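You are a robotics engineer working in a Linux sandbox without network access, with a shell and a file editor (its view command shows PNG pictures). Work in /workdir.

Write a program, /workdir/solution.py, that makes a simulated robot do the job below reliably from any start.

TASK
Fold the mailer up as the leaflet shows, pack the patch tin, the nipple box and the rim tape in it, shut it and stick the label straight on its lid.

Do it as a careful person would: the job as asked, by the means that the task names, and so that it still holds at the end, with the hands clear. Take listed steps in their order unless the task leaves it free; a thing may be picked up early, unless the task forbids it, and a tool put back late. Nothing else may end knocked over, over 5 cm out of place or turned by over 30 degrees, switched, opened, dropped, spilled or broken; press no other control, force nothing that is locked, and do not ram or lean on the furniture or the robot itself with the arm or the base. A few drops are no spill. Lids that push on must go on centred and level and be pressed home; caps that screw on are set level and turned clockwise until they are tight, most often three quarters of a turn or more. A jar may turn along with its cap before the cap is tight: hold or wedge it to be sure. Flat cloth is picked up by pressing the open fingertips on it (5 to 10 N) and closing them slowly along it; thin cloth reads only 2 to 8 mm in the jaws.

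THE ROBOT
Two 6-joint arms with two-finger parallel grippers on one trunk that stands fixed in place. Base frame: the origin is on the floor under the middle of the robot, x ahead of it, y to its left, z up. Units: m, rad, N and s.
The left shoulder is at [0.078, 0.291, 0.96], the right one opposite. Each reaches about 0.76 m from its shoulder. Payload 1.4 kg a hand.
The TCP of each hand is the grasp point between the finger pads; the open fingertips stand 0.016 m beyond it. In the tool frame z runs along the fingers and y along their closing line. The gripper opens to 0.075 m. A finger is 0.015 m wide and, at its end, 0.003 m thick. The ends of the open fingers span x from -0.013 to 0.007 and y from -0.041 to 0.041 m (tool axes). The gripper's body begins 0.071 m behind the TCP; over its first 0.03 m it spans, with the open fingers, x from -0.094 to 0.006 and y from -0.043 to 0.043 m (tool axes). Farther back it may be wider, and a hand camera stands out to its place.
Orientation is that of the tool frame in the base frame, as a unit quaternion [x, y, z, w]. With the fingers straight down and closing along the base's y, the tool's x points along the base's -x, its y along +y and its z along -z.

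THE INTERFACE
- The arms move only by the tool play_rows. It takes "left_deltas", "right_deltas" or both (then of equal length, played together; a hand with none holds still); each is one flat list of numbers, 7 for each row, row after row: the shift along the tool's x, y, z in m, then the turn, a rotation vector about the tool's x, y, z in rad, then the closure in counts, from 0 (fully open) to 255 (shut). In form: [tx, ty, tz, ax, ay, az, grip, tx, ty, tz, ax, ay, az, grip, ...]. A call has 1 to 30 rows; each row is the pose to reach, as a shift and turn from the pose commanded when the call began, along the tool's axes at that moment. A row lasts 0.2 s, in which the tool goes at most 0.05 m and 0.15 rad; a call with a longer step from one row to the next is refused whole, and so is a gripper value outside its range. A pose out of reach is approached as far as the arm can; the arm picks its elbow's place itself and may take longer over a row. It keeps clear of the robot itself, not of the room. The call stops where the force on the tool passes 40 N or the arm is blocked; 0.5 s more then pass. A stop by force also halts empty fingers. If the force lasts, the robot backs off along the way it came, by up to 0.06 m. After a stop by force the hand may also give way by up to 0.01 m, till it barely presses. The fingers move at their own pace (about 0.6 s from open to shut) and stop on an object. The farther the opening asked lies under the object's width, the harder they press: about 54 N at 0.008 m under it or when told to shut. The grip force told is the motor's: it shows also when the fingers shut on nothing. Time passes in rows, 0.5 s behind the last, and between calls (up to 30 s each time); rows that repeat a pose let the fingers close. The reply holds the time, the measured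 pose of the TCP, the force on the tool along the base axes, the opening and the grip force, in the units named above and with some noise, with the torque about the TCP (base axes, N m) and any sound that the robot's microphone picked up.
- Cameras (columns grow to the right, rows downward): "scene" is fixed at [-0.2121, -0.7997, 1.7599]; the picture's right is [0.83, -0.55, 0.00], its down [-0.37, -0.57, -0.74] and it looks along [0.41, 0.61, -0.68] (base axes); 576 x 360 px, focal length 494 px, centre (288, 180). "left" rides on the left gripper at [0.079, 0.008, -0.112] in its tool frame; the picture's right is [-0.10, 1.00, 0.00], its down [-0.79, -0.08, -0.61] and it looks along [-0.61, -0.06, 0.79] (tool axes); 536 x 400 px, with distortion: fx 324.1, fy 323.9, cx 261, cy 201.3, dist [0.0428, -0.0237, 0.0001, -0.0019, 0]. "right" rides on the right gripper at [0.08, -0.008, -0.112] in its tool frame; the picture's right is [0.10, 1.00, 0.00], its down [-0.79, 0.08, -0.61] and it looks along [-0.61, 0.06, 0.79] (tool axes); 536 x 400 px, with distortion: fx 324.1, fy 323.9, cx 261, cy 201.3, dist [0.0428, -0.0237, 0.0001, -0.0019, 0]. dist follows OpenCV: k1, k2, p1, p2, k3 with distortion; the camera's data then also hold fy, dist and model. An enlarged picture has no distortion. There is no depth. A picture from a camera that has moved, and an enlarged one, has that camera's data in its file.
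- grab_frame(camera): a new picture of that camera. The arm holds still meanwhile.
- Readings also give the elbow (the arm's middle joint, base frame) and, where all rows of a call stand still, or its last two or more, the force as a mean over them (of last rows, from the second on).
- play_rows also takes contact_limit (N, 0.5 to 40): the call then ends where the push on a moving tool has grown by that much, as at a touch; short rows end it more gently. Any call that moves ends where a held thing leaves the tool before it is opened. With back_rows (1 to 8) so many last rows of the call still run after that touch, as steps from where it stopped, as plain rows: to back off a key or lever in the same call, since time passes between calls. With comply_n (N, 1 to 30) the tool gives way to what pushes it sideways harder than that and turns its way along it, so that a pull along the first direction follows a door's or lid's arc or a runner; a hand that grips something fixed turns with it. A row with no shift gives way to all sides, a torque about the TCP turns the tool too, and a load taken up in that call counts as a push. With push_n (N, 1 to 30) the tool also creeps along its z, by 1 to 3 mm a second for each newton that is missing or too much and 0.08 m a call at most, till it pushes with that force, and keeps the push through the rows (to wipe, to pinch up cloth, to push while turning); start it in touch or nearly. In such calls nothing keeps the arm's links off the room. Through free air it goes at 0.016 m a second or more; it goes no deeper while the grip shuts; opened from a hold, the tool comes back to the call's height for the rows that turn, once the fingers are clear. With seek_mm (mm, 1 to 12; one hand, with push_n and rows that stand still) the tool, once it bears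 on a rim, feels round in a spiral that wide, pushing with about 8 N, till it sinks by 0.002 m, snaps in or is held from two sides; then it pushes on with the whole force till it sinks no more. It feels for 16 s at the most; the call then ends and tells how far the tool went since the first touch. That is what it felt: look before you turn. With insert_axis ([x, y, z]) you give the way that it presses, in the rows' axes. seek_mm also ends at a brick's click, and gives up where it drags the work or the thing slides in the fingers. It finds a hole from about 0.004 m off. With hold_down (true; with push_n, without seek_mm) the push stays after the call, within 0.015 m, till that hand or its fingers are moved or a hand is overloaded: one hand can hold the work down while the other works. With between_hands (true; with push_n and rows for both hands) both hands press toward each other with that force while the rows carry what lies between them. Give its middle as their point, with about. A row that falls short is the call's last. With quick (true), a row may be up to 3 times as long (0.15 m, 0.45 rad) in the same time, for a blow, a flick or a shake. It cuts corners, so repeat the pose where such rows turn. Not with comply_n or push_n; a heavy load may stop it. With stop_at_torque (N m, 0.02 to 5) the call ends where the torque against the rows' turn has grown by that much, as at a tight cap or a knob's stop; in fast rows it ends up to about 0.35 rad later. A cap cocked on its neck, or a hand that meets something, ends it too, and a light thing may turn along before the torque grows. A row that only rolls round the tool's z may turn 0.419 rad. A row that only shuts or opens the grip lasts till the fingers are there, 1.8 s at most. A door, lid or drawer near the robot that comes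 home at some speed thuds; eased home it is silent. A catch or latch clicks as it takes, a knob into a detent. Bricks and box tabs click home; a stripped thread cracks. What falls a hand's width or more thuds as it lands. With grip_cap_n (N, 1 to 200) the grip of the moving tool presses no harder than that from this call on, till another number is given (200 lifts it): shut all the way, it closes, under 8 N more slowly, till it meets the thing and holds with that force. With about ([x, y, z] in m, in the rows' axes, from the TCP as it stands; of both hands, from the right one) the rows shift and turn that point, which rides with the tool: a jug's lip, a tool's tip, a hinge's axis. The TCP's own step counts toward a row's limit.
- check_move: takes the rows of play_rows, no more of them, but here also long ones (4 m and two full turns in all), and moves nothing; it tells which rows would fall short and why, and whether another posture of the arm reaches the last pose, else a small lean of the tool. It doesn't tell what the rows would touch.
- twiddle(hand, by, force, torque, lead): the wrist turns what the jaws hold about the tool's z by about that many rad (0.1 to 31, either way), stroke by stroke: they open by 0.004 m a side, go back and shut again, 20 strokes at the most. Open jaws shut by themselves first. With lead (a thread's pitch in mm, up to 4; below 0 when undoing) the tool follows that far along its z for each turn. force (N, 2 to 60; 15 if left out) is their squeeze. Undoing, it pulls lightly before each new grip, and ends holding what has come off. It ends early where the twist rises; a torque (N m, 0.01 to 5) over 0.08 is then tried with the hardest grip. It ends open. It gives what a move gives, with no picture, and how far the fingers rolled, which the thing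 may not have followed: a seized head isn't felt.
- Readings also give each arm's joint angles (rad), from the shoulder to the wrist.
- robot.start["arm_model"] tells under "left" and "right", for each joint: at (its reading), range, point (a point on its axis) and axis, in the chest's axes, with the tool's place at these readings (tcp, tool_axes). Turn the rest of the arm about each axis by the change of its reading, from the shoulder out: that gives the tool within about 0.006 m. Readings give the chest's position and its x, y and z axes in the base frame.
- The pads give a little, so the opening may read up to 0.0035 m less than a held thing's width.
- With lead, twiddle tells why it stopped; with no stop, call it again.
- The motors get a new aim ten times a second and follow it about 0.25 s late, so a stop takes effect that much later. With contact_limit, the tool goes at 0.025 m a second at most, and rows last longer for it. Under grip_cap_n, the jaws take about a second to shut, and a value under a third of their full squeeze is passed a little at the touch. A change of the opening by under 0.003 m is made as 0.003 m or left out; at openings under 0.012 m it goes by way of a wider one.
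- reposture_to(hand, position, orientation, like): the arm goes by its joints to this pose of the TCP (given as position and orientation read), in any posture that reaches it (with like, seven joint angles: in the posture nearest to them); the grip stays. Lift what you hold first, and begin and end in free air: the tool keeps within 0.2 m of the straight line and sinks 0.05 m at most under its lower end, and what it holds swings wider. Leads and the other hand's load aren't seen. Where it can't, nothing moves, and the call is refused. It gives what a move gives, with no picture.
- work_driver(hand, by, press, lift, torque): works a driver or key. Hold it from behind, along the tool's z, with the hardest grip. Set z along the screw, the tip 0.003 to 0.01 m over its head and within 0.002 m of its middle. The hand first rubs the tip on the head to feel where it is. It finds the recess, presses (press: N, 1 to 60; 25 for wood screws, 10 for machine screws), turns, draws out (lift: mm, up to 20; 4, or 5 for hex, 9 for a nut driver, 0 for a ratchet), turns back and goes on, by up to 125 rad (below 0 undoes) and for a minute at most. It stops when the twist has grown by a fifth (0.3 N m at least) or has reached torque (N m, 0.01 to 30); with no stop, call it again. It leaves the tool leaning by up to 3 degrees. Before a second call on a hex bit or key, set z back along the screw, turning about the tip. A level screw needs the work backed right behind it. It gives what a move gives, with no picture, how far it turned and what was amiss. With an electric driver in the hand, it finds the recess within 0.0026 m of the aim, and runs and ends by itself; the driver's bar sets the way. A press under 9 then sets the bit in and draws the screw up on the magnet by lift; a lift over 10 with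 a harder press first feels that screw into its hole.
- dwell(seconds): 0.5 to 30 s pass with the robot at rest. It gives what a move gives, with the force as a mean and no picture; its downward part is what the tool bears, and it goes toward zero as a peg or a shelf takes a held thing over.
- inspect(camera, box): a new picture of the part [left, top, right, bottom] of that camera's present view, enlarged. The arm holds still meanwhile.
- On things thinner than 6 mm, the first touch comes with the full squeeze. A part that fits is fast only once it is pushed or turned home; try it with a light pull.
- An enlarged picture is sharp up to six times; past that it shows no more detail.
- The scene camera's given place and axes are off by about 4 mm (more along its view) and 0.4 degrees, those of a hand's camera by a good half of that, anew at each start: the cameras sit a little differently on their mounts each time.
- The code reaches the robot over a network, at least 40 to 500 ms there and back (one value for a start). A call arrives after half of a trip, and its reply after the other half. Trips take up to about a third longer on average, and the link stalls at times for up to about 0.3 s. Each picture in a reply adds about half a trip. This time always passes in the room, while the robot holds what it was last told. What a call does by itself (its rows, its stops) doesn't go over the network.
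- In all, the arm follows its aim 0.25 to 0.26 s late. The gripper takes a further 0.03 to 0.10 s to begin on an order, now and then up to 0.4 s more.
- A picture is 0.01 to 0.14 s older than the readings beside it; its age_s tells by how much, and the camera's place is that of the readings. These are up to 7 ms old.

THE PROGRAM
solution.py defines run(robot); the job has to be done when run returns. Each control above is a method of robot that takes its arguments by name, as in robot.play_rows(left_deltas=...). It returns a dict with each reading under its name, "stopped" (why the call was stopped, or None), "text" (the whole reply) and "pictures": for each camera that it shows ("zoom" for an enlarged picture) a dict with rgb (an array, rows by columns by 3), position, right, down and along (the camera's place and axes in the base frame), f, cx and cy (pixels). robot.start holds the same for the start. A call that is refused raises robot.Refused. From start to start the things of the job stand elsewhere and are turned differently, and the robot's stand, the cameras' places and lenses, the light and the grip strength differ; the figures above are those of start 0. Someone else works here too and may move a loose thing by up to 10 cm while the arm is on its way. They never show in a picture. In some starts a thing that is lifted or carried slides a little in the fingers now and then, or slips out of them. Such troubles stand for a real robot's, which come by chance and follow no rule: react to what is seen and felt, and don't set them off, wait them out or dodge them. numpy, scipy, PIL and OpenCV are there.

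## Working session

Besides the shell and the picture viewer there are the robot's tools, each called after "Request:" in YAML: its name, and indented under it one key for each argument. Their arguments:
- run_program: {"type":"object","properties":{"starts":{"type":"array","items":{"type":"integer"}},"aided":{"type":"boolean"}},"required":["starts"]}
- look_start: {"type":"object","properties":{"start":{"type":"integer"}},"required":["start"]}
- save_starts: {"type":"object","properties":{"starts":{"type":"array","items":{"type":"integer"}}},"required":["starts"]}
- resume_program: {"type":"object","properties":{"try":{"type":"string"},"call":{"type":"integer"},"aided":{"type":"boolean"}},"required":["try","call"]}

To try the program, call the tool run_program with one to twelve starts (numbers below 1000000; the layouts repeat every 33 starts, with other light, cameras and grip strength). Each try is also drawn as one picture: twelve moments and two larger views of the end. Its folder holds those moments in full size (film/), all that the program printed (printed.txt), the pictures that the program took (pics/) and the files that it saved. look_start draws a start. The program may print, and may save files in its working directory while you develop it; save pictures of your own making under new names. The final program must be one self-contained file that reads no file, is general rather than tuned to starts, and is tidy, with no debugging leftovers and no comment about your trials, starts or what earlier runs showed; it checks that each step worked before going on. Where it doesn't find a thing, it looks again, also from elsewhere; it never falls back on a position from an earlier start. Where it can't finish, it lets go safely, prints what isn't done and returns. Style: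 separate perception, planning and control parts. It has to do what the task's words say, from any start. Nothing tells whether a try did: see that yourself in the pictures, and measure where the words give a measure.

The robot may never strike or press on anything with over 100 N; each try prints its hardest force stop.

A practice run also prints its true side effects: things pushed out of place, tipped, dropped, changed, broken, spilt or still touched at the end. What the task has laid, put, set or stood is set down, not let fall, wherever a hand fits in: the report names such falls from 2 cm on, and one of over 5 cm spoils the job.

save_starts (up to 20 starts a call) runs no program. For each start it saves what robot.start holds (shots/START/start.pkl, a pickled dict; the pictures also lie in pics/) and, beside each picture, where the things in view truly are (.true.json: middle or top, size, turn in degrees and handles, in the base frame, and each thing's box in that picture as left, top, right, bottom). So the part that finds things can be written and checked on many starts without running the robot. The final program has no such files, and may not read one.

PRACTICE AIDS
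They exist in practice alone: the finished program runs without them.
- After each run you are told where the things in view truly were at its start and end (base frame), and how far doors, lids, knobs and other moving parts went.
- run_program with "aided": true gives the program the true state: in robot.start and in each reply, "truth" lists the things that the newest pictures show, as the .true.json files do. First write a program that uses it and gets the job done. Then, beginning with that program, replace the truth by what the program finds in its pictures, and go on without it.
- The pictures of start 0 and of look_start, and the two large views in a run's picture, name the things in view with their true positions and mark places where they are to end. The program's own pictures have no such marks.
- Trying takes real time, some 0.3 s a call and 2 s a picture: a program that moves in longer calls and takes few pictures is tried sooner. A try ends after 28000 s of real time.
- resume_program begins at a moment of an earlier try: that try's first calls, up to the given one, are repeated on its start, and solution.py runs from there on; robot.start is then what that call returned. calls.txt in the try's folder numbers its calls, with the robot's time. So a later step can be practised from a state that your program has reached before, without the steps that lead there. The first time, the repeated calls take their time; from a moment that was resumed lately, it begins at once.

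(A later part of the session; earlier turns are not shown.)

```bash
cd /workdir && sed -n 260,500p p/i_strokes.py
```

```text
    for lid, flap, tilt in ((0, 0, 0), (12, 68, 0), (20, 80, 0), (29, 96, 0), (36, 111, 2), (48, 113, 12), (63, 110, 25)):
        shape = mailer.bent({"lid": max(lid, mailer["lid"]), "flap": max(flap, mailer["flap"])})
        corner, normal = outer_face(shape, C, "flap", 0.038), vec(-sind(shape["lid"]), cosd(shape["lid"]))
        opening = (normal @ corner + CARD / 2) / cosd(shape["lid"] - tilt) + 0.0008 * max(0, 90 - flap)
        T = C @ prod(*corner, tilt, min(opening, OPEN) / 2, z, slant, flip)
        if not lid:
            strokes.add("in", shift(z=0.03) @ T, OPEN, mailer)
        strokes.add("over", T, min(opening, OPEN), shape)
    reach = (corner + opening * vec(sind(tilt), -cosd(tilt))) @ vec(cosd(lid), sind(lid))
    for lid, flap, tilt in ((66, 104, 24), (78, 97, 12), (90, 90, 0)):
        shape = mailer.bent({"lid": lid, "flap": flap})
        T = C @ prod(*outer_face(shape, C, "lid", reach), tilt, -OPEN / 2, z, slant, flip)
        strokes.add("shut", T, OPEN, shape)
    strokes.add("out", shift(z=0.04) @ T, OPEN, shape)
    return strokes


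def carries(mailer, spare, goal, spins, spin, along, slant, lean, tilt):
    """The jaws take a spare across its sides, turned by one of the `spins` from its x, and set it down at the goal, where they
    close along x and the hand leans toward -y. They may lean aside as they take it, and tilt it on an edge as they set it down."""
    spin = spin if spare.round else np.array(spins)[(spin / 360 * len(spins)).astype(int) % len(spins)]
    width = np.where(spin % 180 == 0, *spare.size[:2])
    R = axes(vec(0, sind(slant), -cosd(slant)), -EY)
    height = 0.004 + 0.0055 * sind(slant) + width / 2 * np.abs(sind(lean))
    grip, wide = shift(z=height) @ pose(vec(0, along, 0) - R @ TIP, R), min(OPEN, spare.size[1 if spins == (90, 270) else 0] + 0.018)
    pick = spare.T @ turn(EZ, spin) @ shift(z=height) @ turn(EY, lean) @ shift(z=-height) @ grip
    edge = shift(np.sign(tilt) * width / 2)
    down = goal @ edge @ turn(EY, tilt) @ inv(edge) @ grip
    nudge, rise = pose(spare.nudge * goal[:3, 1]), shift(z=0.095)
    strokes = Strokes([None], 0.0003 * np.abs(lean) + 0.00015 * np.abs(tilt) + 0.2 * np.abs(along) + 0.0003 * (slant - 35).clip(0))
    for stage, T, opening in (("in", shift(z=0.045) @ pick, wide), ("pick", pick, wide), ("lift", rise @ pick, width.max()),
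                              ("above", pose(-0.04 * goal[:3, 1]) @ rise @ down, width.max()), ("down", rise @ nudge @ down, width.max()),
                              ("down", shift(z=0.05) @ nudge @ down, width.max()), ("down", shift(z=0.004) @ nudge @ down, width.max()),
                              ("set", down, width.max() + 0.005), ("out", rise @ down, width.max() + 0.005)):
        strokes.add(stage, T, opening, mailer)
    return strokes


def grips(mailer, wall, shapes, z, slant, flip):
    """The jaws take the front wall or a finished side wall from above and keep it through the shapes."""
    single = wall == "front"
    touched = [wall] if single else [(part, wall[1]) for part in ("outer", "top", "inner", "front ear", "back ear")]
    strokes = Strokes(touched, np.abs(slant) * 0.0001 + ((np.abs(z) < 0.028) if single else (np.abs(z) > 0.04)))
    grip = shift(y=0 if single else PANELS["top", 1].length / 2) @ clasp(0.048, z, slant, flip)
    strokes.add("in", mailer.frame(wall) @ shift(0.04) @ grip, 0.036, mailer)
    strokes.add("over", mailer.frame(wall) @ grip, 0.036, mailer)
    for shape in shapes:
        strokes.add("there", shape.frame(wall) @ grip, 0.01, shape)
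    strokes.add("out", shape.frame(wall) @ shift(0.04) @ grip, 0.036, shape)
    return strokes


def presses(shapes, x, y, way, slant, flip, opening=0.07):
    """Both open fingertips come down on card that lies flat, either side of (x, y), and stay on it through the shapes."""
    lying = [name for name in PANELS if all(abs(shape[crease]) < 3 for shape in shapes for crease in lineage(name))]
    spot = shift(x, y, CARD / 2) @ turn(EZ, way)
    soles = apply(spot, grid((-0.045, -0.033, 0.033, 0.045), (-0.012, 0.012), [0]).T)
    borne = np.any([inside(PANELS[name].shape, apply(inv(PANELS[name].flat), soles)[..., [0, 2]]) for name in lying], 0).all(1)
    local = spot @ turn(EX, 90) @ prod(0, 0, 90, 0, 0, slant, flip)
    strokes = Strokes(["base"], ~borne + 0.03 * np.hypot(x, y) + np.abs(slant) * 0.0002)
    strokes.add("in", shift(z=0.04) @ shapes[0].T @ local, opening, shapes[0])
    for shape in shapes:
        strokes.add("down", shape.T @ local, opening, shape)
    return strokes


def holds(shapes, line, x, y, *rest):
    """Presses that keep the mailer in place; the nearer to the line of a push (a point and a way), the better."""
    strokes = presses(shapes, x, y, *rest)
    if line:
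        strokes.cost = strokes.cost + 0.1 * np.abs(np.cross(vec(x, y, 0) - line[0], line[1])[:, 2])
    return strokes


class Slide:
    """Plans how the mailer slides over the table between the things. A place is (x, y, heading)."""

    def __init__(self, mailer, space):
        self.things = cKDTree(space.fixed())
        self.shape = thinned(mailer.bent({}, np.eye(4)).points(), 0.02)
        self.start, self.height = np.r_[mailer.T[:2, 3], heading(mailer.T)], mailer.T[2, 3]
        self.nearest = space.front + (0.045 if mailer["front"] > 60 else 0.06)

    def poses(self, places):
        return shift(places[..., 0], places[..., 1], self.height) @ turn(EZ, places[..., 2])

    def lack(self, places, points, wanted=0.02):
        """How much clearance points in the mailer's frame lack at each place."""
        return (wanted - self.things.query(apply(self.poses(places), points), distance_upper_bound=wanted)[0].min(-1, initial=1)).clip(0)

    def places(self, wish, hands):
        """Free places, those nearest to the wish first; `hands` are the points that the hands will pass at the wished one."""
        places = wish + grid(np.arange(-3, 8) * 0.015, np.arange(-9, 10) * 0.02, np.arange(-7, 8) * 4).T
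        places, hands = places[places[:, 0] > self.nearest], apply(inv(self.poses(wish)), hands[hands[:, 2] < self.height + 0.13])
        cost = (((places - wish) / [0.02, 0.04, 8]) ** 2).sum(1) + (self.lack(places, self.shape) / 0.006) ** 4
        return places[np.argsort(cost + (self.lack(places, hands) / 0.004) ** 2)]

    def way(self, goal):
        """Poses from the start to the goal."""
        vias = (self.start + goal) / 2 + grid(np.arange(-3, 4) * 0.02, np.arange(-4, 5) * 0.02, np.arange(-2, 3) * 12).T
        ways = np.concatenate([np.linspace(self.start, vias, 6, False, axis=1), np.linspace(vias, goal, 7, axis=1)], 1)
        length = norm(np.diff(ways, axis=1) * [1, 1, 0.004]).sum(1)
        return self.poses(ways[np.argmin(length + 1000 * (self.lack(ways, self.shape) ** 2).mean(1) + (vias[:, 0] < self.nearest))])


def first(results):
    return next((result for result in results if result), None)


FLIP = (-1, 1)
BACK_EARS, FRONT_EARS = ([(name, -side) for side in SIDES] for name in ("back ear", "front ear"))


class Planner:
    """Finds a stroke for each piece of work on a given mailer; None where there is none."""

    def __init__(self, space, arms):
        self.space, self.arms, self.need = space, arms, 0.004

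    def own(self, name):
        """The arm on a side panel's side, or both for a panel in the middle."""
        return self.arms if isinstance(name, str) else [arm for arm in self.arms if arm.sign == -name[1]]

    def alone(self, makers, bounds, arms=None, other=None):
        found = [search(self.space, arm, make, bounds, other) for make in makers for arm in arms or self.arms]
        return max((stroke for stroke in found if stroke.room > self.need), key=lambda stroke: stroke.worth, default=None)

    def with_hold(self, makers, bounds, arms, pushes=False):
        """A stroke, and in its `hold` a press by the other hand that keeps the mailer in place meanwhile."""
        found = []
        for stroke in filter(None, (self.alone(makers, bounds, [arm]) for arm in arms)):
            tips = place(inv(stroke.shapes[0].T) @ stroke.poses, TIP)
            line = (tips[2], unit((tips[2] - tips[1]) * [1, 1, 0])) if pushes else None
            stroke.hold = self.alone([partial(holds, stroke.shapes[::3], line)], [(-0.19, 0.19), (-0.06, 0.12), (0, 180), (-45, 45), FLIP],
                                     [arm for arm in self.arms if arm is not stroke.arm], stroke.swept())
            found += [stroke] if stroke.hold else []
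        return max(found, key=lambda stroke: stroke.worth + stroke.hold.worth, default=None)

    def shove(self, mailer, way):
        return self.alone([partial(presses, [mailer.bent({}, T) for T in way])], [(-0.04, 0.04), (-0.015, 0.015), (0, 180), (-45, 45), FLIP])

    def pinch(self, mailer, name):
        half = 0.065 if name == "front" else 0.008 if kind(name) == "inner" else 0.012
        return first(self.alone([partial(pinches, mailer, name, lift)], [(-half, half), (-most, most), FLIP], self.own(name))
                     for most, lift in ((10, 55), (10, 45), (20, 45)))

    def front_sweep(self, mailer):
        return self.with_hold([partial(sweeps, course(mailer, {"front": 149}), "front", [0.054] * 3)],
                              [(-0.06, 0.06), (-25, 25), (-35, 0), (-180, 180), (0, 0), (-10, 25), (0, 0)], self.arms, True)

    def leads(self, mailer, name, ways):
        """Each way is an angle ahead and the changes there and back."""
        makers = []
        for ahead, there, back in ways:
            shapes = course(mailer.bent({name: mailer[name] + ahead}), *there)
            makers.append(partial(turnings, mailer, name, ahead, shapes, course(shapes[-1], *back)))
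        return self.alone(makers, [(0, 1), (-100, 100), FLIP], self.own(name))

    def carry(self, mailer, way):
        """Slides the mailer along by its front wall."""
        shapes = [mailer.bent({"front": 90}, T) for T in way]
        return self.alone([partial(turnings, mailer, "front", 0, shapes, shapes[-1:])], [(0, 1), (-45, 45), FLIP])

    def back_lift(self, mailer, ear):
        """Leads the back wall up by its ear."""
        return first(self.leads(mailer, ear, [(20, [{"back": top, ear: last}], [{"back": 0.55 * top - 3}]) for last in (35, 55)])
                     for top in (92, 80, 70, 60) if 0.5 * top > mailer["back"] + 7)

    def back_fold(self, mailer, ear):
        """Leads the back wall on, far past upright; its ear is bent straight so that it passes over the side panel."""
        there = [{"back": 95, ear: 5}, {"back": 146, ear: -20}]
        return self.leads(mailer, ear, [(ahead, there, [{"back": 84, ear: 0}]) for ahead in (-min(20, mailer[ear]), 0)])

    def front_start(self, mailer):
        """The pinch of the front wall, if the sweep can follow it."""
        return self.front_sweep(mailer.bent({"front": 25})) and self.pinch(mailer, "front")

    def back_start(self, mailer):
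        """The pinch of a back ear by which the back wall can then be raised and folded."""
        return first(self.back_fold(mailer.bent({"back": 45, ear: 31}), ear) and self.back_lift(mailer.bent({ear: 21}), ear)
                     and self.pinch(mailer, ear) for ear in BACK_EARS)

    def ear_sweep(self, mailer, ear):
        low = min(PANELS[ear].low, PANELS[ear].high, key=lambda z: place(mailer.frame(ear), z * EZ)[2])
        shapes, side = course(mailer, {ear: 65}, {ear: 145, PANELS[ear].parent: 89}), ear[1]
        return self.with_hold([partial(sweeps, shapes, ear, (0.04, 0.036, 0.042), foot=low + np.sign(low) * 0.0035)],
                              [(0, 0), sorted((0, 50 * side)), (-45, 30), (-180, 180), sorted((-45 * side, 20 * side)), (-50, 30), (-90, 90)],
                              self.own(ear))

    def roll(self, mailer, side):
        """The roll of a side wall. The other hand holds the finished wall; or else the wall that leans out more, upright."""
        ear, wall = ("back ear", -side), ("outer", -side) if mailer["inner", -side] > 80 else "front"
        by_ear = wall == "front" and mailer["back"] < min(84, mailer["front"])
        upright = mailer.bent({"back": 92} if by_ear else {wall: 90})
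        shapes = [upright, tipped(upright, side), upright.bent(rolled(side, 90, 180))]
        make, bounds = ((partial(turnings, mailer, ear, 0, shapes, shapes[-1:]), [(0, 1), (-130, 130), FLIP]) if by_ear else
                        (partial(grips, mailer, wall, shapes), [(-0.07, 0.07), (-45, 45), FLIP]))
        return self.paired(partial(self.alone, [partial(rolls, upright, side)], [(-0.03, 0.03), (-40, 40), FLIP], self.own(("outer", side))),
                           partial(self.alone, [make], bounds, self.own(ear)))

    @staticmethod
    def paired(work, hold):
        """A stroke and its hold, each found with the other in mind."""
        found = []
        for holding in (hold(), None):
            stroke = work(holding and holding.swept("there"))
            if stroke:
                stroke.hold = hold(stroke.swept())
                found += [stroke] if stroke.hold else []
        return max(found, key=lambda stroke: stroke.worth + stroke.hold.worth, default=None)

    def braced(self, mailer, work, arm):
        """The stroke that `work` finds for an arm, while the other hand holds the finished box by a wall."""
        helper, = (other for other in self.arms if other is not arm)
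        walls = [partial(grips, mailer, wall, [mailer.bent({wall: 90})]) for wall in ("front", ("outer", -helper.sign))]
        return self.paired(partial(work, [arm]), partial(self.alone, walls, [(-0.07, 0.07), (-50, 50), FLIP], [helper]))

    def crimp(self, mailer, wing, angle):
        work = partial(self.alone, [partial(crimps, mailer, wing, angle)], [(-0.015, 0.015), (-60, 60), FLIP])
        return self.braced(mailer, work, *self.own(wing))

    def flap_fold(self, mailer):
        shapes = course(mailer, {"flap": 104})
        work = partial(self.alone, [partial(turnings, mailer, "flap", 0, shapes, course(shapes[-1], {"flap": 58}))], [(0, 1), (-75, 75), FLIP])
        return first(self.braced(mailer, work, arm) for arm in self.arms)

    def tuck(self, mailer):
        return self.alone([partial(tucks, mailer)], [(-0.03, 0.03), (-35, 35), FLIP])

    def move_spare(self, mailer, spare, goal, spins):
        return self.alone([partial(carries, mailer, spare, goal, spins)], [(0, 360), (-0.008, 0.008) if not spare.round else (0, 0), (0, 55), (-12, 12), (-13, 13)])

    def pack(self, mailer, spare):
        """The lid gives way easily, so the hand may graze it."""
        return self.move_spare(mailer.bent({"lid": mailer["lid"] - 7}), spare, mailer.T @ spare.slot, (spare.spin, spare.spin + 180))
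```

```bash
cd /workdir && cat p/j_job.py p/k_fold.py p/l_steps.py
```

```text
# ---------------------------------------------------------------- the job

TABLE = 0.73


class Bench:
    """What is known of the bench, and the moves and looks that all steps share."""

    def __init__(self, robot):
        self.rig = Rig(robot)
        self.eyes = Eyes(self.rig)
        self.space = Space(TABLE)
        self.planner = Planner(self.space, self.rig.arms)
        self.mailer = self.holder = None

    def others(self, arm):
        other = self.rig.other(arm)
        return arm_points(other, other.aim_q, other.opening)

    def obstacles(self):
        return np.vstack([self.space.fixed()] + ([self.mailer.points()] if self.mailer else []))

    def go(self, arm, T, opening=None):
        """Takes a hand through free air to a pose."""
        legs = self.space.route(arm, arm.solve(T), max(arm.opening, opening or 0), self.obstacles(), self.others(arm))
        self.rig.swing(arm, legs, opening)

    def rest(self, arm):
        """Takes a hand out of the way; once the mailer is known, to where the hand sees it."""
        eye = self.eyes.wide.T[:3, 3]
        T = watch_pose(self.space, arm, eye, self.mailer) if self.mailer else rest_pose(arm, eye, self.middle())
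        distance, angle = gap(arm.aim, T)
        if distance > 0.03 or angle > 0.1:
            self.go(arm, T)

    def look(self, *worked):
        """Measures the mailer anew; `worked` are the creases that were bent since the last look."""
        for arm in sorted(self.rig.arms, key=lambda arm: arm.aim[2, 3]):
            self.rest(arm)
        self.views = [self.eyes.scene(self.mailer.points(), 0.03)] + [self.eyes.hand(arm) for arm in self.rig.arms]
        self.track = Track(self.mailer, self.views, worked)
        self.mailer = self.track.mailer

    def middle(self):
        """Points all over the part of the table that both hands reach."""
        return grid(np.linspace(0.22, 0.72, 9), np.linspace(-0.3, 0.35, 11), [self.space.table]).T

    def survey(self):
        """Finds the blank and, from how the cameras see it, the errors of both arms and of the scene camera."""
        rig, eyes = self.rig, self.eyes
        for arm in sorted(rig.arms, key=lambda arm: -arm.sign * arm.aim[1, 3]):
            self.rest(arm)
        blank = Mailer(find_blank(eyes.scene(self.middle(), 0.04), self.space.table)[0][1])
        wide = eyes.scene(blank.points(), 0.04)
        blank = Fit(blank, [wide], doubts(0.03, 4), (25, 16, 10, 6, 4, 3, 2, 2)).mailer
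        sightings, tips, fingertips = {arm: [] for arm in rig.arms}, {arm: [] for arm in rig.arms}, {}
        for arm in rig.arms:
            for T in survey_poses(self.space, arm, blank.T, self.others(arm), 7):
                self.go(arm, T, OPEN)
                view = eyes.hand(arm)
                seen = sight_blank(view, blank, len(sightings[arm]) < 3)
                tips[arm].append(sight_fingertips(view, arm.mount))
                fingertips[arm] = np.ma.median(np.ma.masked_invalid(tips[arm]), 0).filled(np.nan)
                if seen:
                    sightings[arm].append((view, *seen))
                    blank.T, self.misfit = adjust(rig.arms, sightings, fingertips, blank.T)
            self.rest(arm)
        self.debug = sightings, tips
        fit = Fit(blank, [wide], doubts(), (20, 14, 9, 6, 4, 3, 2, 2))
        eyes.scene_error = wide.T @ twist(fit.cameras[0]) @ inv(wide.T) @ eyes.scene_error
        eyes.scene_doubt = np.r_[[0.0003] * 3, [0.0003] * 3]
        self.mailer, self.space.front = blank, blank.points()[:, 0].min()



class Hands(Bench):
    """The ways to move and bend the card."""

    def planned(self, plan, wish=(0.34, 0.03, -90)):
        """What the plan gives for the mailer where it lies, or else after it was moved to a better place."""
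        for _ in range(4):
            stroke = plan(self.planner, self.mailer)
            if stroke:
                return stroke
            self.relocate(plan, np.array(wish))
        raise Trouble("the hands find no room for the work")

    def relocate(self, plan, wish):
        """Slides the mailer to a place near the wished one where the plan has room to spare."""
        mailer, planner, slide = self.mailer, self.planner, Slide(self.mailer, self.space)
        how, work = (planner.carry, partial(self.lead, linger=0)) if mailer["front"] > 60 else (planner.shove, self.shove)
        model = plan(Planner(Space(self.space.table), planner.arms), mailer.bent({}, slide.poses(wish)))
        places = slide.places(wish, np.vstack([np.zeros((0, 3))] + [stroke.swept() for stroke in (model, model and model.hold) if stroke]))
        for need, count in ((0.009, 25), (0.006, 60), (0.004, 120)):
            planner.need = need
            stroke = first(plan(planner, mailer.bent({}, slide.poses(goal))) and how(mailer, slide.way(goal)) for goal in places[:count])
            planner.need = 0.004
            if stroke:
                return work(stroke)
        raise Trouble("there is no place on the table where the hands reach the work")

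    def shove(self, stroke):
        """Presses on the flat card and drags it along."""
        rig, arm, down = self.rig, stroke.arm, stroke["down"]
        tell("shove", stroke)
        drag = 6 * unit(np.gradient(place(down, TIP), axis=0) * [1, 1, 0]) * np.linspace(0.5, 1, len(down))[:, None]
        self.reach(stroke)
        rig.move(arm, down[0], arm.pushing(down[0], -8 * EZ), speed=0.04)
        rig.move(arm, arm.pushing(down, drag - 8 * EZ), speed=0.06, spin=0.3)
        self.mailer = stroke.shapes[-1]
        rig.move(arm, arm.at, shift(z=0.05) @ down[-1])
        self.look()

    def reach(self, stroke):
        """Takes the hand to where the stroke begins; an idle hand that is in its way goes to rest first."""
        arm, T = stroke.arm, stroke.poses
        if self.holder is None and self.space.arm_margin(arm, arm.solve(T), T, max(stroke.openings), self.others(arm)).min() < 0.03:
            self.rest(self.rig.other(arm))
        self.go(arm, T[0], stroke.openings[0])

    @contextlib.contextmanager
    def held(self, hold, force=12):
        """One hand presses the mailer on the table while the other works."""
        rig, arm, T = self.rig, hold.arm, hold["down"][0]
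        tell("hold", hold)
        self.reach(hold)
        rig.move(arm, T, arm.pushing(T, -force * EZ), speed=0.04)
        self.holder = arm
        try:
            yield
        finally:
            self.holder = None
            rig.move(arm, T, hold["in"])

    def pinch(self, stroke):
        """Raises a lying panel: it is squeezed between its edge and its crease, and the hand rolls over."""
        rig, arm, roll, span = self.rig, stroke.arm, stroke["roll"], stroke.opening("in")
        tell("pinch", stroke)
        pivot = min(span / 2 * EY, -span / 2 * EY, key=lambda side: place(roll[-1], side)[2])
        pressed = arm.pushing(roll, -11 * EZ, TIP + pivot * np.r_[0.5, np.ones(len(roll) - 1)][:, None])
        self.reach(stroke)
        rig.move(arm, shift(z=0.004) @ stroke["down"][0], speed=0.05)
        rig.trim(arm, shift(z=0.004) @ stroke["down"][0])
        rig.move(arm, arm.pushing(stroke["down"], -4 * EZ), pressed[0], speed=0.03)
        rig.grip(arm, 0, grip_cap_n=8)
        rig.move(arm, pressed[1:], spin=0.4)
        state(self, arm, "rolled")
        rig.wait(2)
        rig.move(arm, roll[-1])
        rig.grip(arm, span)
        rig.move(arm, shift(z=0.04) @ arm.aim)
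        self.mailer = self.mailer.bent({stroke.panel: sprung(stroke.shapes[-1][stroke.panel])})
        self.look(stroke.panel)

    def sweep(self, stroke, force=5, linger=6):
        """Pushes a panel over with the shut fingers while the other hand holds the mailer."""
        rig, arm, there = self.rig, stroke.arm, stroke["there"]
        tell("sweep", stroke)
        push = np.array([shape.frame(stroke.panel)[:3, 1] for shape in stroke.shapes_in("there")])
        with self.held(stroke.hold):
            self.reach(stroke)
            rig.trim(arm, stroke["in"][0], 0.002)
            rig.move(arm, stroke["under"], there[0], speed=0.04)
            rig.move(arm, arm.pushing(there, push * force * np.linspace(0.2, 1, len(there))[:, None]), speed=0.06)
            state(self, arm, "swept"); shot(self, "swept")
            rig.wait(linger)
            rig.move(arm, stroke["back"])
            rig.move(arm, arm.aim @ shift(z=-0.03))
        self.mailer = self.mailer.bent({stroke.panel: sprung(stroke.shapes_in("there")[-1][stroke.panel])})
        self.look(stroke.panel)

    def lead(self, stroke, linger=6):
        """Takes a panel by its faces, leads it along the stroke and lets it go."""
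        rig, arm = self.rig, stroke.arm
        tell("lead", stroke)
        self.reach(stroke)
        rig.trim(arm, stroke["in"][0], 0.002)
        rig.move(arm, stroke["over"], speed=0.04)
        rig.move(arm, stroke["there"][0], opening=0, grip_cap_n=30, speed=0.03)
        rig.move(arm, stroke["there"], speed=0.07, spin=0.5)
        rig.trim(arm, stroke["there"][-1], 0.003)
        state(self, arm, "led"); shot(self, "led")
        if linger:
            rig.wait(linger)
            rig.move(arm, stroke["back"], speed=0.1)
        rig.grip(arm, stroke.opening("open"))
        rig.move(arm, stroke["out"])
        self.mailer = stroke.shapes[-1]
        self.look(*lineage(stroke.panel))

    @contextlib.contextmanager
    def gripped(self, hold):
        """One hand holds the mailer by a wall while the other works."""
        rig, arm = self.rig, hold.arm
        tell("grip", hold)
        self.reach(hold)
        rig.trim(arm, hold["in"][0], 0.002)
        rig.move(arm, hold["over"], speed=0.04)
        rig.trim(arm, hold["over"][0])
        rig.grip(arm, 0, grip_cap_n=30)
        rig.move(arm, hold["there"][0], speed=0.03, spin=0.3)
        self.holder = arm
        try:
            yield
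        finally:
            self.holder = None
            rig.move(arm, hold["there"][-1])
            rig.grip(arm, hold.opening("out"))
            rig.move(arm, hold["out"])

    def roll(self, stroke):
        """Raises a side wall, rolls its top and inner wall over the ears and works the tabs into their slots."""
        rig, arm, hold, side = self.rig, stroke.arm, stroke.hold, stroke.panel[1]
        tell("roll", stroke)
        (upright, raised, _), home = hold["there"], stroke["home"][0]
        foot = pose(place(home, TIP), self.mailer.T[:3, :3])
        with self.gripped(hold):
            if stroke.shapes[0].T[2, 3] > self.mailer.T[2, 3] + MM:
                rig.move(hold.arm, raised, speed=0.03, spin=0.2)
            self.reach(stroke)
            rig.trim(arm, stroke["in"][0], 0.002)
            if "under" in stroke.stages:
                rig.move(arm, stroke["under"], stroke["lift"], speed=0.04)
            rig.move(hold.arm, hold.arm.pushing(upright, -5 * EZ), speed=0.03, spin=0.2)
            for stage, T, opening in zip(stroke.stages, stroke.poses, stroke.openings):
                if stage == "over":
                    rig.move(arm, T, speed=0.06, opening=opening, grip_cap_n=25)
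            state(self, arm); shot(self, "before")
            rig.sounds = []
            rig.move(arm, home, speed=0.02, opening=0, grip_cap_n=50)
            for lean in (-6, 6, -9, 8, -11):
                state(self, arm, "lean"); shot(self, "lean")
                if len(rig.sounds) < 2:
                    rig.move(arm, foot @ turn(EY, side * lean) @ inv(foot) @ home, spin=0.2)
                else: break
            rig.move(arm, home, spin=0.2)
            rig.grip(arm, stroke.opening("out"))
            rig.move(arm, stroke["out"])
        self.mailer = stroke.shapes[-1] if rig.sounds else self.mailer.bent(rolled(side, 62, 96))
        self.look(*lineage(stroke.panel))


class Folder(Hands):
    """Folds the mailer up, step by step as the leaflet shows."""

    def until(self, what, done, work, tries=3):
        for _ in range(tries):
            if done():
                return
            work()
        if not done():
            raise Trouble(what)

    def raise_front(self):
        wish = (0.38, 0.02, -90)
        self.until("the front wall does not come off the table", lambda: self.mailer["front"] > 13,
                   lambda: self.pinch(self.planned(Planner.front_start, wish)))
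        self.until("the front wall does not stay up", lambda: self.mailer["front"] > 70,
                   lambda: self.sweep(self.planned(Planner.front_sweep, wish)))

    def raise_back(self):
        wish = (0.33, 0.03, -90)

        def ear():
            return max(BACK_EARS, key=lambda name: self.mailer[name])

        self.until("no back ear comes off the table", lambda: self.mailer[ear()] > 13 or self.mailer["back"] > 20,
                   lambda: self.pinch(self.planned(Planner.back_start, wish)))
        self.until("the back wall does not rise", lambda: self.mailer["back"] > 36,
                   lambda: self.lead(self.planned(partial(Planner.back_lift, ear=ear()), wish)), 4)
        self.until("the back wall does not stay up", lambda: self.mailer["back"] > 70,
                   lambda: self.lead(self.planned(partial(Planner.back_fold, ear=ear()), wish)))

    def turn_ears_in(self):
        for ear in BACK_EARS + FRONT_EARS:
            self.until("an ear does not stay in", lambda: self.mailer[ear] > 62,
                       lambda: self.sweep(self.planned(partial(Planner.ear_sweep, ear=ear), (0.37, 0.02, -90)), 1, 2))

    def roll_sides(self):
        for side in SIDES:
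            self.until("a side wall does not click home", lambda: self.mailer["inner", side] > 80,
                       lambda: self.roll(self.planned(partial(Planner.roll, side=side), (0.38, 0.02 * side, -90))))
```

```bash
cd /workdir && cat dev.py x/h6.py x/g1.py off.py t_c.py t_e.py truth.py
```

```text
import pickle, time
np.set_printoptions(precision=1, suppress=True, linewidth=200)
exec(open('/workdir/truth.py').read())
class Spy:
    def __init__(self, robot):
        self._r = robot; self.start = robot.start; self.Refused = robot.Refused; self.n = 0; self.truth = {}; self.last = []; self.t = 0
        self._note(robot.start)
    def _note(self, r):
        if r.get("pictures") and r.get("truth") is not None:
            self.last = r["truth"]
            for t in self.last: self.truth[t["name"]] = t
        self.t = r.get("time", self.t)
    def __getattr__(self, name):
        def call(**kw):
            r = getattr(self._r, name)(**kw); self.n += 1; self._note(r)
            if r.get("stopped") and name != "check_move": print(f"  [{self.n}] stopped:", r["stopped"])
            if name in ("play_rows", "reposture_to", "dwell"):
                for l in r["text"].split("\n"):
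                    if not l.startswith(("left_", "right_", "time:", "chest ", "left joints allow", "right joints allow", "stopped", "stops so far")): print(f"  [{self.n}] TEXT", l[:300])
            return r
        return call
def freeze(o, seen=None):
    seen = {} if seen is None else seen
    if id(o) in seen: return ("@", id(o))
    if isinstance(o, Spy) or type(o).__name__ == "Dummy": return ("robot",)
    if type(o).__name__ in globals() and hasattr(o, "__dict__") and not isinstance(o, type):
        seen[id(o)] = o
        return ("obj", id(o), type(o).__name__, freeze(o.__dict__, seen))
    if isinstance(o, dict): return ("dict", [(freeze(k, seen), freeze(v, seen)) for k, v in o.items()])
    if isinstance(o, (list, tuple)): return (type(o).__name__, [freeze(v, seen) for v in o])
    return ("val", o)
def thaw(f, robot, seen=None):
    seen = {} if seen is None else seen
    k = f[0]
    if k == "@": return seen[f[1]]
    if k == "robot": return robot
    if k == "val": return f[1]
    if k == "obj":
        cls = globals()["Job" if f[2] in ("Bench",) and "Job" in globals() else f[2]]
        o = seen[f[1]] = cls.__new__(cls); o.__dict__.update(thaw(f[3], robot, seen)); return o
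    if k == "dict": return {thaw(a, robot, seen): thaw(b, robot, seen) for a, b in f[1]}
    return (list if k == "list" else tuple)(thaw(v, robot, seen) for v in f[1])
def save(b, name):
    pickle.dump((b.rig.robot.n, freeze(b)), open(name + ".pkl", "wb")); print("SAVED", name, "after call", b.rig.robot.n, "t=%.0f" % b.rig.robot.t)
def restore(robot, path):
    n, f = pickle.load(open(path if path[0] == "/" else "/workdir/runs/" + path, "rb")); robot.n = n
    return thaw(f, robot)
NSHOT = [0]
def shot(b, label, at=None, w=0.2, arm=None):
    """Picture for me; returns the true mailer."""
    NSHOT[0] += 1
    at = place(b.mailer.T, np.array([0, 0, 0.04]) if at is None else np.array(at) * MM)
    v = b.eyes.hand(arm) if arm else b.eyes.scene(at[None], w * 0.62)
    cv2.imwrite(f"s{NSHOT[0]:02d}_{label}.png", v.rgb[:, :, ::-1])
    t = true_mailer(b.rig.robot.last, b.mailer)
    listed = {crease_of(x["name"]) for x in b.rig.robot.last if "now" in x}
    print(f"  [{b.rig.robot.n}] {label}: true", " ".join(f"{tag(c)}={t[c]:.0f}" for c in CREASES if c in listed and abs(t[c]) > 2), show(t, 999))
    return t
def state(b, arm, label="", point=TIP):
    Mi = inv(b.mailer.T); tip = lambda T: place(Mi @ T, point) * 1e3
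    print(f"  [{b.rig.robot.n}] {label} {arm.side[0]} tip", tip(arm.at), "aim-at", tip(arm.aim) - tip(arm.at), "F", Mi[:3, :3] @ arm.force, "w %.1f sq %.0f" % (arm.width * 1e3, arm.squeeze))
def pack_view(v):
    d = dict(v.__dict__); d.pop("tan"); d["rgb"] = cv2.imencode(".png", v.rgb)[1]; d["hidden"] = cv2.imencode(".png", v.hidden)[1]; return d
def unpack_view(d):
    v = View.__new__(View); v.__dict__.update(d); v.rgb = cv2.imdecode(d["rgb"], 1); v.hidden = cv2.imdecode(d["hidden"], 0)
    v.tan = cv2.GaussianBlur(v.rgb[..., 0].astype(np.float32) - v.rgb[..., 2], (0, 0), 0.7); return v
class Job(Folder):
    def look(self, *worked):
        spy, guess = self.rig.robot, self.mailer; spy.truth = {}
        super().look(*worked); NSHOT[0] += 1
        cv2.imwrite(f"s{NSHOT[0]:02d}_look.png", self.views[0].rgb[:, :, ::-1])
        true = {crease_of(x["name"]): x["now"] for x in spy.truth.values() if "now" in x and x["name"].startswith("mailer")}
        pickle.dump(([pack_view(v) for v in self.views], guess.__dict__, self.mailer.__dict__, true, worked), open(f"s{NSHOT[0]:02d}_look.look", "wb"))
        wrong = {c: v for c, v in true.items() if abs(v - self.mailer[c]) > 4}
        print(f"[{spy.n}] t={spy.t:.0f} s{NSHOT[0]}:", show(self.mailer, 3), "%.2f" % self.track.share(PANELS), "WRONG " + " ".join(f"{tag(c)}={v:.0f}" for c, v in wrong.items()) if wrong else "")
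        if AID: self.mailer = self.mailer.bent({**{c: guess[c] for c in CREASES if c not in worked or abs(guess[c] - self.mailer[c]) > 15}, **true})
        self.views = self.track = None
AID = True
def begin(robot):
    b = Job(Spy(robot)); b.survey(); b.debug = None
    tr = b.rig.robot.start["truth"]; P = [t for t in tr if t["name"] == "mailer"][0]["centre"]
    b.start_no = min(range(33), key=lambda n: norm(np.subtract([t for t in layout(n) if t["name"] == "mailer"][0]["centre"], P)))
    b.space.things = true_points(layout(b.start_no)); print("layout", b.start_no, "misfit %.2f" % b.misfit)
    return b
def auto(robot, name):
    """The newest saved state of this name for the start that the robot is in."""
    import glob
    robot = Spy(robot); eye = np.array(robot.start["pictures"]["zoom"]["position"])
    for p in sorted(glob.glob(f"/workdir/runs/*/{name}.pkl"), reverse=True):
        b = restore(robot, p)
        if norm(b.eyes.wide.T[:3, 3] - eye) < 1e-3:
            b.start_no = int(p.split("start")[1].split("/")[0]); print("from", p)
            b.planner, b.holder = Planner(b.space, b.rig.arms), None
            for a in b.rig.arms: a.trail = []
            b.rig.sounds = []
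            if not hasattr(b.space, "front"): b.space.front = getattr(b, "front", None) or b.mailer.points()[:, 0].min()
            return b
def layout(n):
    import json
    out = {}
    for c in ("scene", "left", "right"):
        d = json.load(open(f"/workdir/shots/{n % 33}/pics/000_{c}.true.json"))
        for t in (d if isinstance(d, list) else d["things"]): out[t["name"]] = t
    return list(out.values())
def keep(b, name):
    b.eyes.scene(b.mailer.points()); save(b, name)
def desc(s): return '%s %s %s room %.0f' % (s.arm.side, tag(s.panel), [round(v, 3) if abs(v) < 1 else round(v) for v in s.x.tolist()], s.room * 1e3)
def tell(what, s): print(what, desc(s), show(s.shapes[s.stages.index("back") if "back" in s.stages else -1]) if what in ("shove", "lead") else "")
import builtins, traceback
def print(*a, **k):
    with open("log.txt", "a") as f: builtins.print(*a, **k, file=f)
def guarded(f):
    def run(robot):
        t0 = time.time()
        try: f(robot)
        except Exception as e: print(traceback.format_exc()[-900:]); builtins.print("FAILED", repr(e))
        builtins.print("real %.0f s, cpu %.0f s" % (time.time() - t0, time.process_time()))
    return run

@guarded
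def run(robot):
    b = auto(robot, "roll1"); b.mailer.angles.update({"front": 88, "back": 88, ("front ear", 1): 90, ("back ear", 1): 90}); b.look()
    b.roll_sides(); b.look(); keep(b, "roll2")

@guarded
def run(robot):
    b = begin(robot); b.look(); keep(b, "cal")
    b.raise_front(); keep(b, "front")
    b.raise_back(); keep(b, "walls")
    b.turn_ears_in(); keep(b, "ears")
import glob, pickle, sys, time, json
for f in sorted(glob.glob("/workdir/p/[a-y]_*.py")): exec(open(f).read())
np.set_printoptions(precision=3, suppress=True, linewidth=200)
class Dummy:
    def __init__(s, n=3): s.start = pickle.load(open(f'/workdir/shots/{n}/start.pkl', 'rb')); s.n = 0
exec(open('/workdir/dev.py').read()); del print; np.set_printoptions(precision=3)
import tools
def pic(p): return View(tools.load(p))
def truth_of(n):
    out={}
    for c in ('scene','left','right'):
        d=json.load(open(f'/workdir/shots/{n}/pics/000_{c}.true.json'))
        for t in (d if isinstance(d,list) else d['things']): out[t['name']]=t
    return list(out.values())
exec(open('/workdir/off.py').read())
b=restore(Dummy(),'028_start3/placed.pkl'); L,R=b.rig.arms; b.space.things={}
for a in (L,R): a.aim_q=a.solve(pose([0.22,0.42*a.sign,0.99],axes(-EZ,-EX)))
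def M(x,y,yaw,ang={}): return Mailer(shift(x,y,0.7315)@turn(EZ,yaw-90.)).bent(ang)
POSES=[(0.36,0,0),(0.38,0,0),(0.33,0.05,-12),(0.36,0.09,3),(0.37,0.05,6),(0.35,0.04,-9)]
def why(options,arms=None,top=2):
    for arm in arms or (L,R):
        res=[]
        for st in options:
            tot=np.ones(len(st.stations[0][1])); parts=[]
            for stage,T,op,sh in st.stations:
                q=arm.solve(T); card=sh.parted(st.touched)[1]; card=card[card[:,2]>0.735]
                p=np.stack([arm.linkage.room(q)*0.12,b.space.own_margin(arm,q,T,op),b.space.arm_margin(arm,q,T,op,card),b.space.arm_margin(arm,q,T,op,sh.parted(st.touched)[0],False)]); parts.append(p)
            parts=np.array(parts); tot=parts.min((0,1))
            for i in np.argsort(-tot)[:top]: res.append((tot[i],st,i,parts[:,:,i]))
        for t,st,i,p in sorted(res,key=lambda r:-r[0])[:top]:
            k,j=np.unravel_index(p.argmin(),p.shape); q=arm.solve(st.stations[k][1][i]); lim=np.minimum(q-arm.linkage.limits[:,0],arm.linkage.limits[:,1]-q); lim[2]=min(lim[2],(q[2]-.25)/2); lim[4]-=.15
            print('    ',arm.side,tag(st.touched[0]),(np.array([g[i] for g in st.grips])).round() if hasattr(st,'grips') else i,'%.0f'%(t*1e3),['joint%d'%lim.argmin(),'table/stand','card','touched'][j],'at',st.stations[k][0],show(st.stations[k][3])[12:], '| mins',(p.min(0)*1e3).round())
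b.planner=PL=Planner(b.space,b.rig.arms); b.space.front=0.2
def say(f,*a):
    t0=time.time(); s=f(*a)
    print('  ',desc(s) if s else 'none','| '+desc(s.hold) if s and s.hold else '','%.1fs'%(time.time()-t0)); return s
def near(st,i,arm):
    for stage,T,op,sh in st.stations:
        best=(9,)
        for n in PANELS:
            if n in st.touched: continue
            P=sh.parted([n])[0]; P=P[P[:,2]>0.735]
            if not len(P): continue
            l=apply(inv(T[i]),P); d=np.minimum(body_distance(l,op),finger_distance(l,op)); k=d.argmin()
            if d[k]<best[0]: best=(d[k],tag(n),(l[k]*1e3).round(),(place(inv(sh.T),P[k])*1e3).round())
        print(stage,'%.0f'%(best[0]*1e3),best[1:],'tip',(place(inv(sh.T)@T[i],TIP)*1e3).round())
def why(make,bounds,arm,other=None):
    s=search(b.space,arm,make,bounds,other); explain(s,other); return s
def explain(s,other=None):
    arm=s.arm; rows=[]
    for stage,T,op,sh in zip(s.stages,s.poses,s.openings,s.shapes):
        q=arm.solve(T); lim=np.minimum(q-arm.linkage.limits[:,0],arm.linkage.limits[:,1]-q); lim[2]=min(lim[2],(q[2]-.25)/2); lim[4]-=.15
        c=[(arm.linkage.room(q)*0.12-1e-6,'joint%d'%lim.argmin()),(b.space.own_margin(arm,q,T,op),'own')]
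        for n in PANELS:
            P=sh.parted([n])[0]; t=n in s.strokes.touched; P=P if t else P[P[:,2]>0.735]
            if len(P): c.append((b.space.arm_margin(arm,q,T,op,P,not t),tag(n)))
        for n,P in b.space.things.items(): c.append((b.space.arm_margin(arm,q,T,op,P),n))
        if other is not None: c.append((b.space.arm_margin(arm,q,T,op,other)-0.018,'other'))
        c.sort(); rows+=[(v,f'{n}@{stage}{len(rows)//2}') for v,n in c[:2]]
    seen={}
    for v,n in sorted(rows): seen.setdefault(n.split('@')[0],f'{n} {v*1e3:.0f}')
    print('   ',desc(s),'cost %.3f'%np.broadcast_to(s.strokes.cost,len(s.strokes.stations[0][1]))[s.index],list(seen.values())[:4])
exec(open('/workdir/t_c.py').read())
b=restore(Dummy(),'049_start15/roll2.pkl'); L,R=b.rig.arms; PL=b.planner=Planner(b.space,b.rig.arms)
BOX={'front':88,'back':90,**{(k,s):v for s in SIDES for k,v in (('front ear',90),('back ear',90),('outer',90),('top',80),('inner',100))}}
W={('wing',1):92,('wing',-1):92}
if __name__=='__main__':
  b.space.things['tray']=tray_rim(layout(15)); SP=true_spares(layout(15))
  for P in [(0.38,-0.118,0),(0.38,0,0),(0.33,0,0),(0.42,0,0)]:
    print(P); m=M(*P,BOX)
    for sp in SP:
        s=say(PL.pack,m,sp)
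        if s and P[1]: explain(s)
    say(PL.crimp,m,('wing',1),160); say(PL.crimp,m.bent({('wing',1):92}),('wing',-1),160)
    say(PL.flap_fold,m.bent(W)); say(PL.tuck,m.bent({**W,'flap':57}))
FLAT={'mailer':{'centre':(0,0)},'front wall':{'centre':(0,-92.9),'pivot':(0,-56.5)},'back wall':{'centre':(0,92.9),'pivot':(0,56.5)},'lid':{'centre':(0,183.8),'pivot':(0,129.2)}}
for sd_,sg in (('left',-1),('right',1)):
    for n_,d_ in {'front ear':{'centre':(110.1,-91.7),'pivot':(84.8,-93.8)},'back ear':{'centre':(110.1,91.7),'pivot':(84.8,93.8)},'outer wall':{'centre':(125.05,0),'pivot':(88.3,0)},'wall top':{'centre':(164.7,0),'pivot':(161.3,0)},'inner wall':{'centre':(204.15,0),'pivot':(168,0)}}.items():
        FLAT[sd_+' '+n_]={k:(sg*v[0],v[1]) for k,v in d_.items()}
def crease_of(name):
    n=name.replace('mailer ',''); side={'left':-1,'right':1}.get(n.split()[0])
    if side: n=n.split(' ',1)[1]
    n={'front wall':'front','back wall':'back','outer wall':'outer','wall top':'top','inner wall':'inner','lid wing':'wing','tuck flap':'flap','lid flap':'flap'}.get(n,n)
    return (n,side) if side else n
def true_mailer(truth, last=None):
    """Mailer from a truth list (angles not listed are kept from `last`)."""
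    ang=dict(last.angles) if last else dict.fromkeys(CREASES,0.0)
    for t in truth:
        if 'now' in t and t['name'].startswith('mailer'): ang[crease_of(t['name'])]=t['now']
    fr=Mailer(np.eye(4),ang).frames(); A,B=[],[]
    for t in truth:
        n=t['name'].replace('mailer ','')
        for k,v in FLAT.get(n,{}).items():
            c='base' if n=='mailer' else crease_of(t['name'])
            if k in t and (k=='pivot' or all(abs(ang[x])<3 for x in lineage(c))):
                A.append(place(fr[c]@inv(PANELS[c].flat),vec(*v,0)*MM)[:2]); B.append(t[k][:2])
    if len(A)<3:
        t=[t for t in truth if t['name']=='mailer']
        return Mailer(shift(*t[0]['centre'][:2],0.7315)@turn(EZ,t[0]['yaw']) if t else last.T,ang)
    A,B=np.array(A),np.array(B); a,b=A-A.mean(0),B-B.mean(0)
    th=np.degrees(np.arctan2((a[:,0]*b[:,1]-a[:,1]*b[:,0]).sum(),(a*b).sum())); R=turn(EZ,th)
    return Mailer(shift(*(B.mean(0)-R[:2,:2]@A.mean(0)),0.7315)@R,ang)
def tag(name): return str(name) if not isinstance(name,tuple) else ''.join(w[0] for w in name[0].split())+'_LR'[(name[1]>0)+1]
def show(m, least=0.6):
    return f"at {m.T[0,3]*1e3:.1f},{m.T[1,3]*1e3:.1f},{heading(m.T)+90:.1f} "+" ".join(f"{tag(k)}={v:.0f}" for k,v in m.angles.items() if abs(v)>least)
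def draw(view, m, T=None, scale=1):
    im=cv2.resize(view.rgb[:,:,::-1],None,fx=scale,fy=scale,interpolation=cv2.INTER_CUBIC); e=Edges(m,view,view.T if T is None else T)
    h=cv2.resize(view.hidden,None,fx=scale,fy=scale,interpolation=cv2.INTER_NEAREST)>0; im[h]=(im[h]*0.7+[70,0,0]).astype(np.uint8)
    miss,w=e.match(view,np.maximum(1.5*e.scale,1.5))
    for p,ww,c in zip(e.pixels,w,e.cut): cv2.circle(im,tuple(((p+.5)*scale*4-2).astype(int)),4,(0,0,255) if ww==0 else (0,255,0) if c else (255,255,0),-1,cv2.LINE_AA,2)
    return im
def true_things(truth):
    """Poses (on the table) of tray and feeder from a truth list."""
    d={t['name']:t for t in truth}; out={}
    P=np.array([d[n]['centre'][:2] for n in ('patch tin','nipple box','rim tape')]); ax=np.linalg.svd(P-P.mean(0))[2][0]
    out['tray']=shift(*P.mean(0),0.73)@turn(EZ,np.degrees(np.arctan2(ax[1],ax[0])))
    if 'label' in d: out['feeder']=shift(*d['label']['centre'][:2],0.73)@turn(EZ,d['label']['yaw'])@shift(0,0.037,0)
    return out
def true_points(truth):
    t=true_things(truth); out={'tray':block_points(t['tray'],(0.24,0.12,0.02))}
    if 'feeder' in t: out['feeder']=np.vstack([block_points(t['feeder'],(0.12,0.118,0.075)),block_points(t['feeder']@shift(0,-0.037,0.074),(0.1,0.092,0.001))])
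    return out

def true_spares(truth):
    d={t['name']:t for t in truth}; out=spares()
    for sp in out: t=d[sp.name]; sp.T=shift(*t['centre'][:2],t['foot_top_z'][0])@turn(EZ,t['yaw'])
    return out
def tray_rim(truth):
    return apply(true_things(truth)['tray'],vec(*rim_points(np.array([(1,1),(-1,1),(-1,-1),(1,-1)])*[0.12,0.06],0.01)[0].T,0.012))
```

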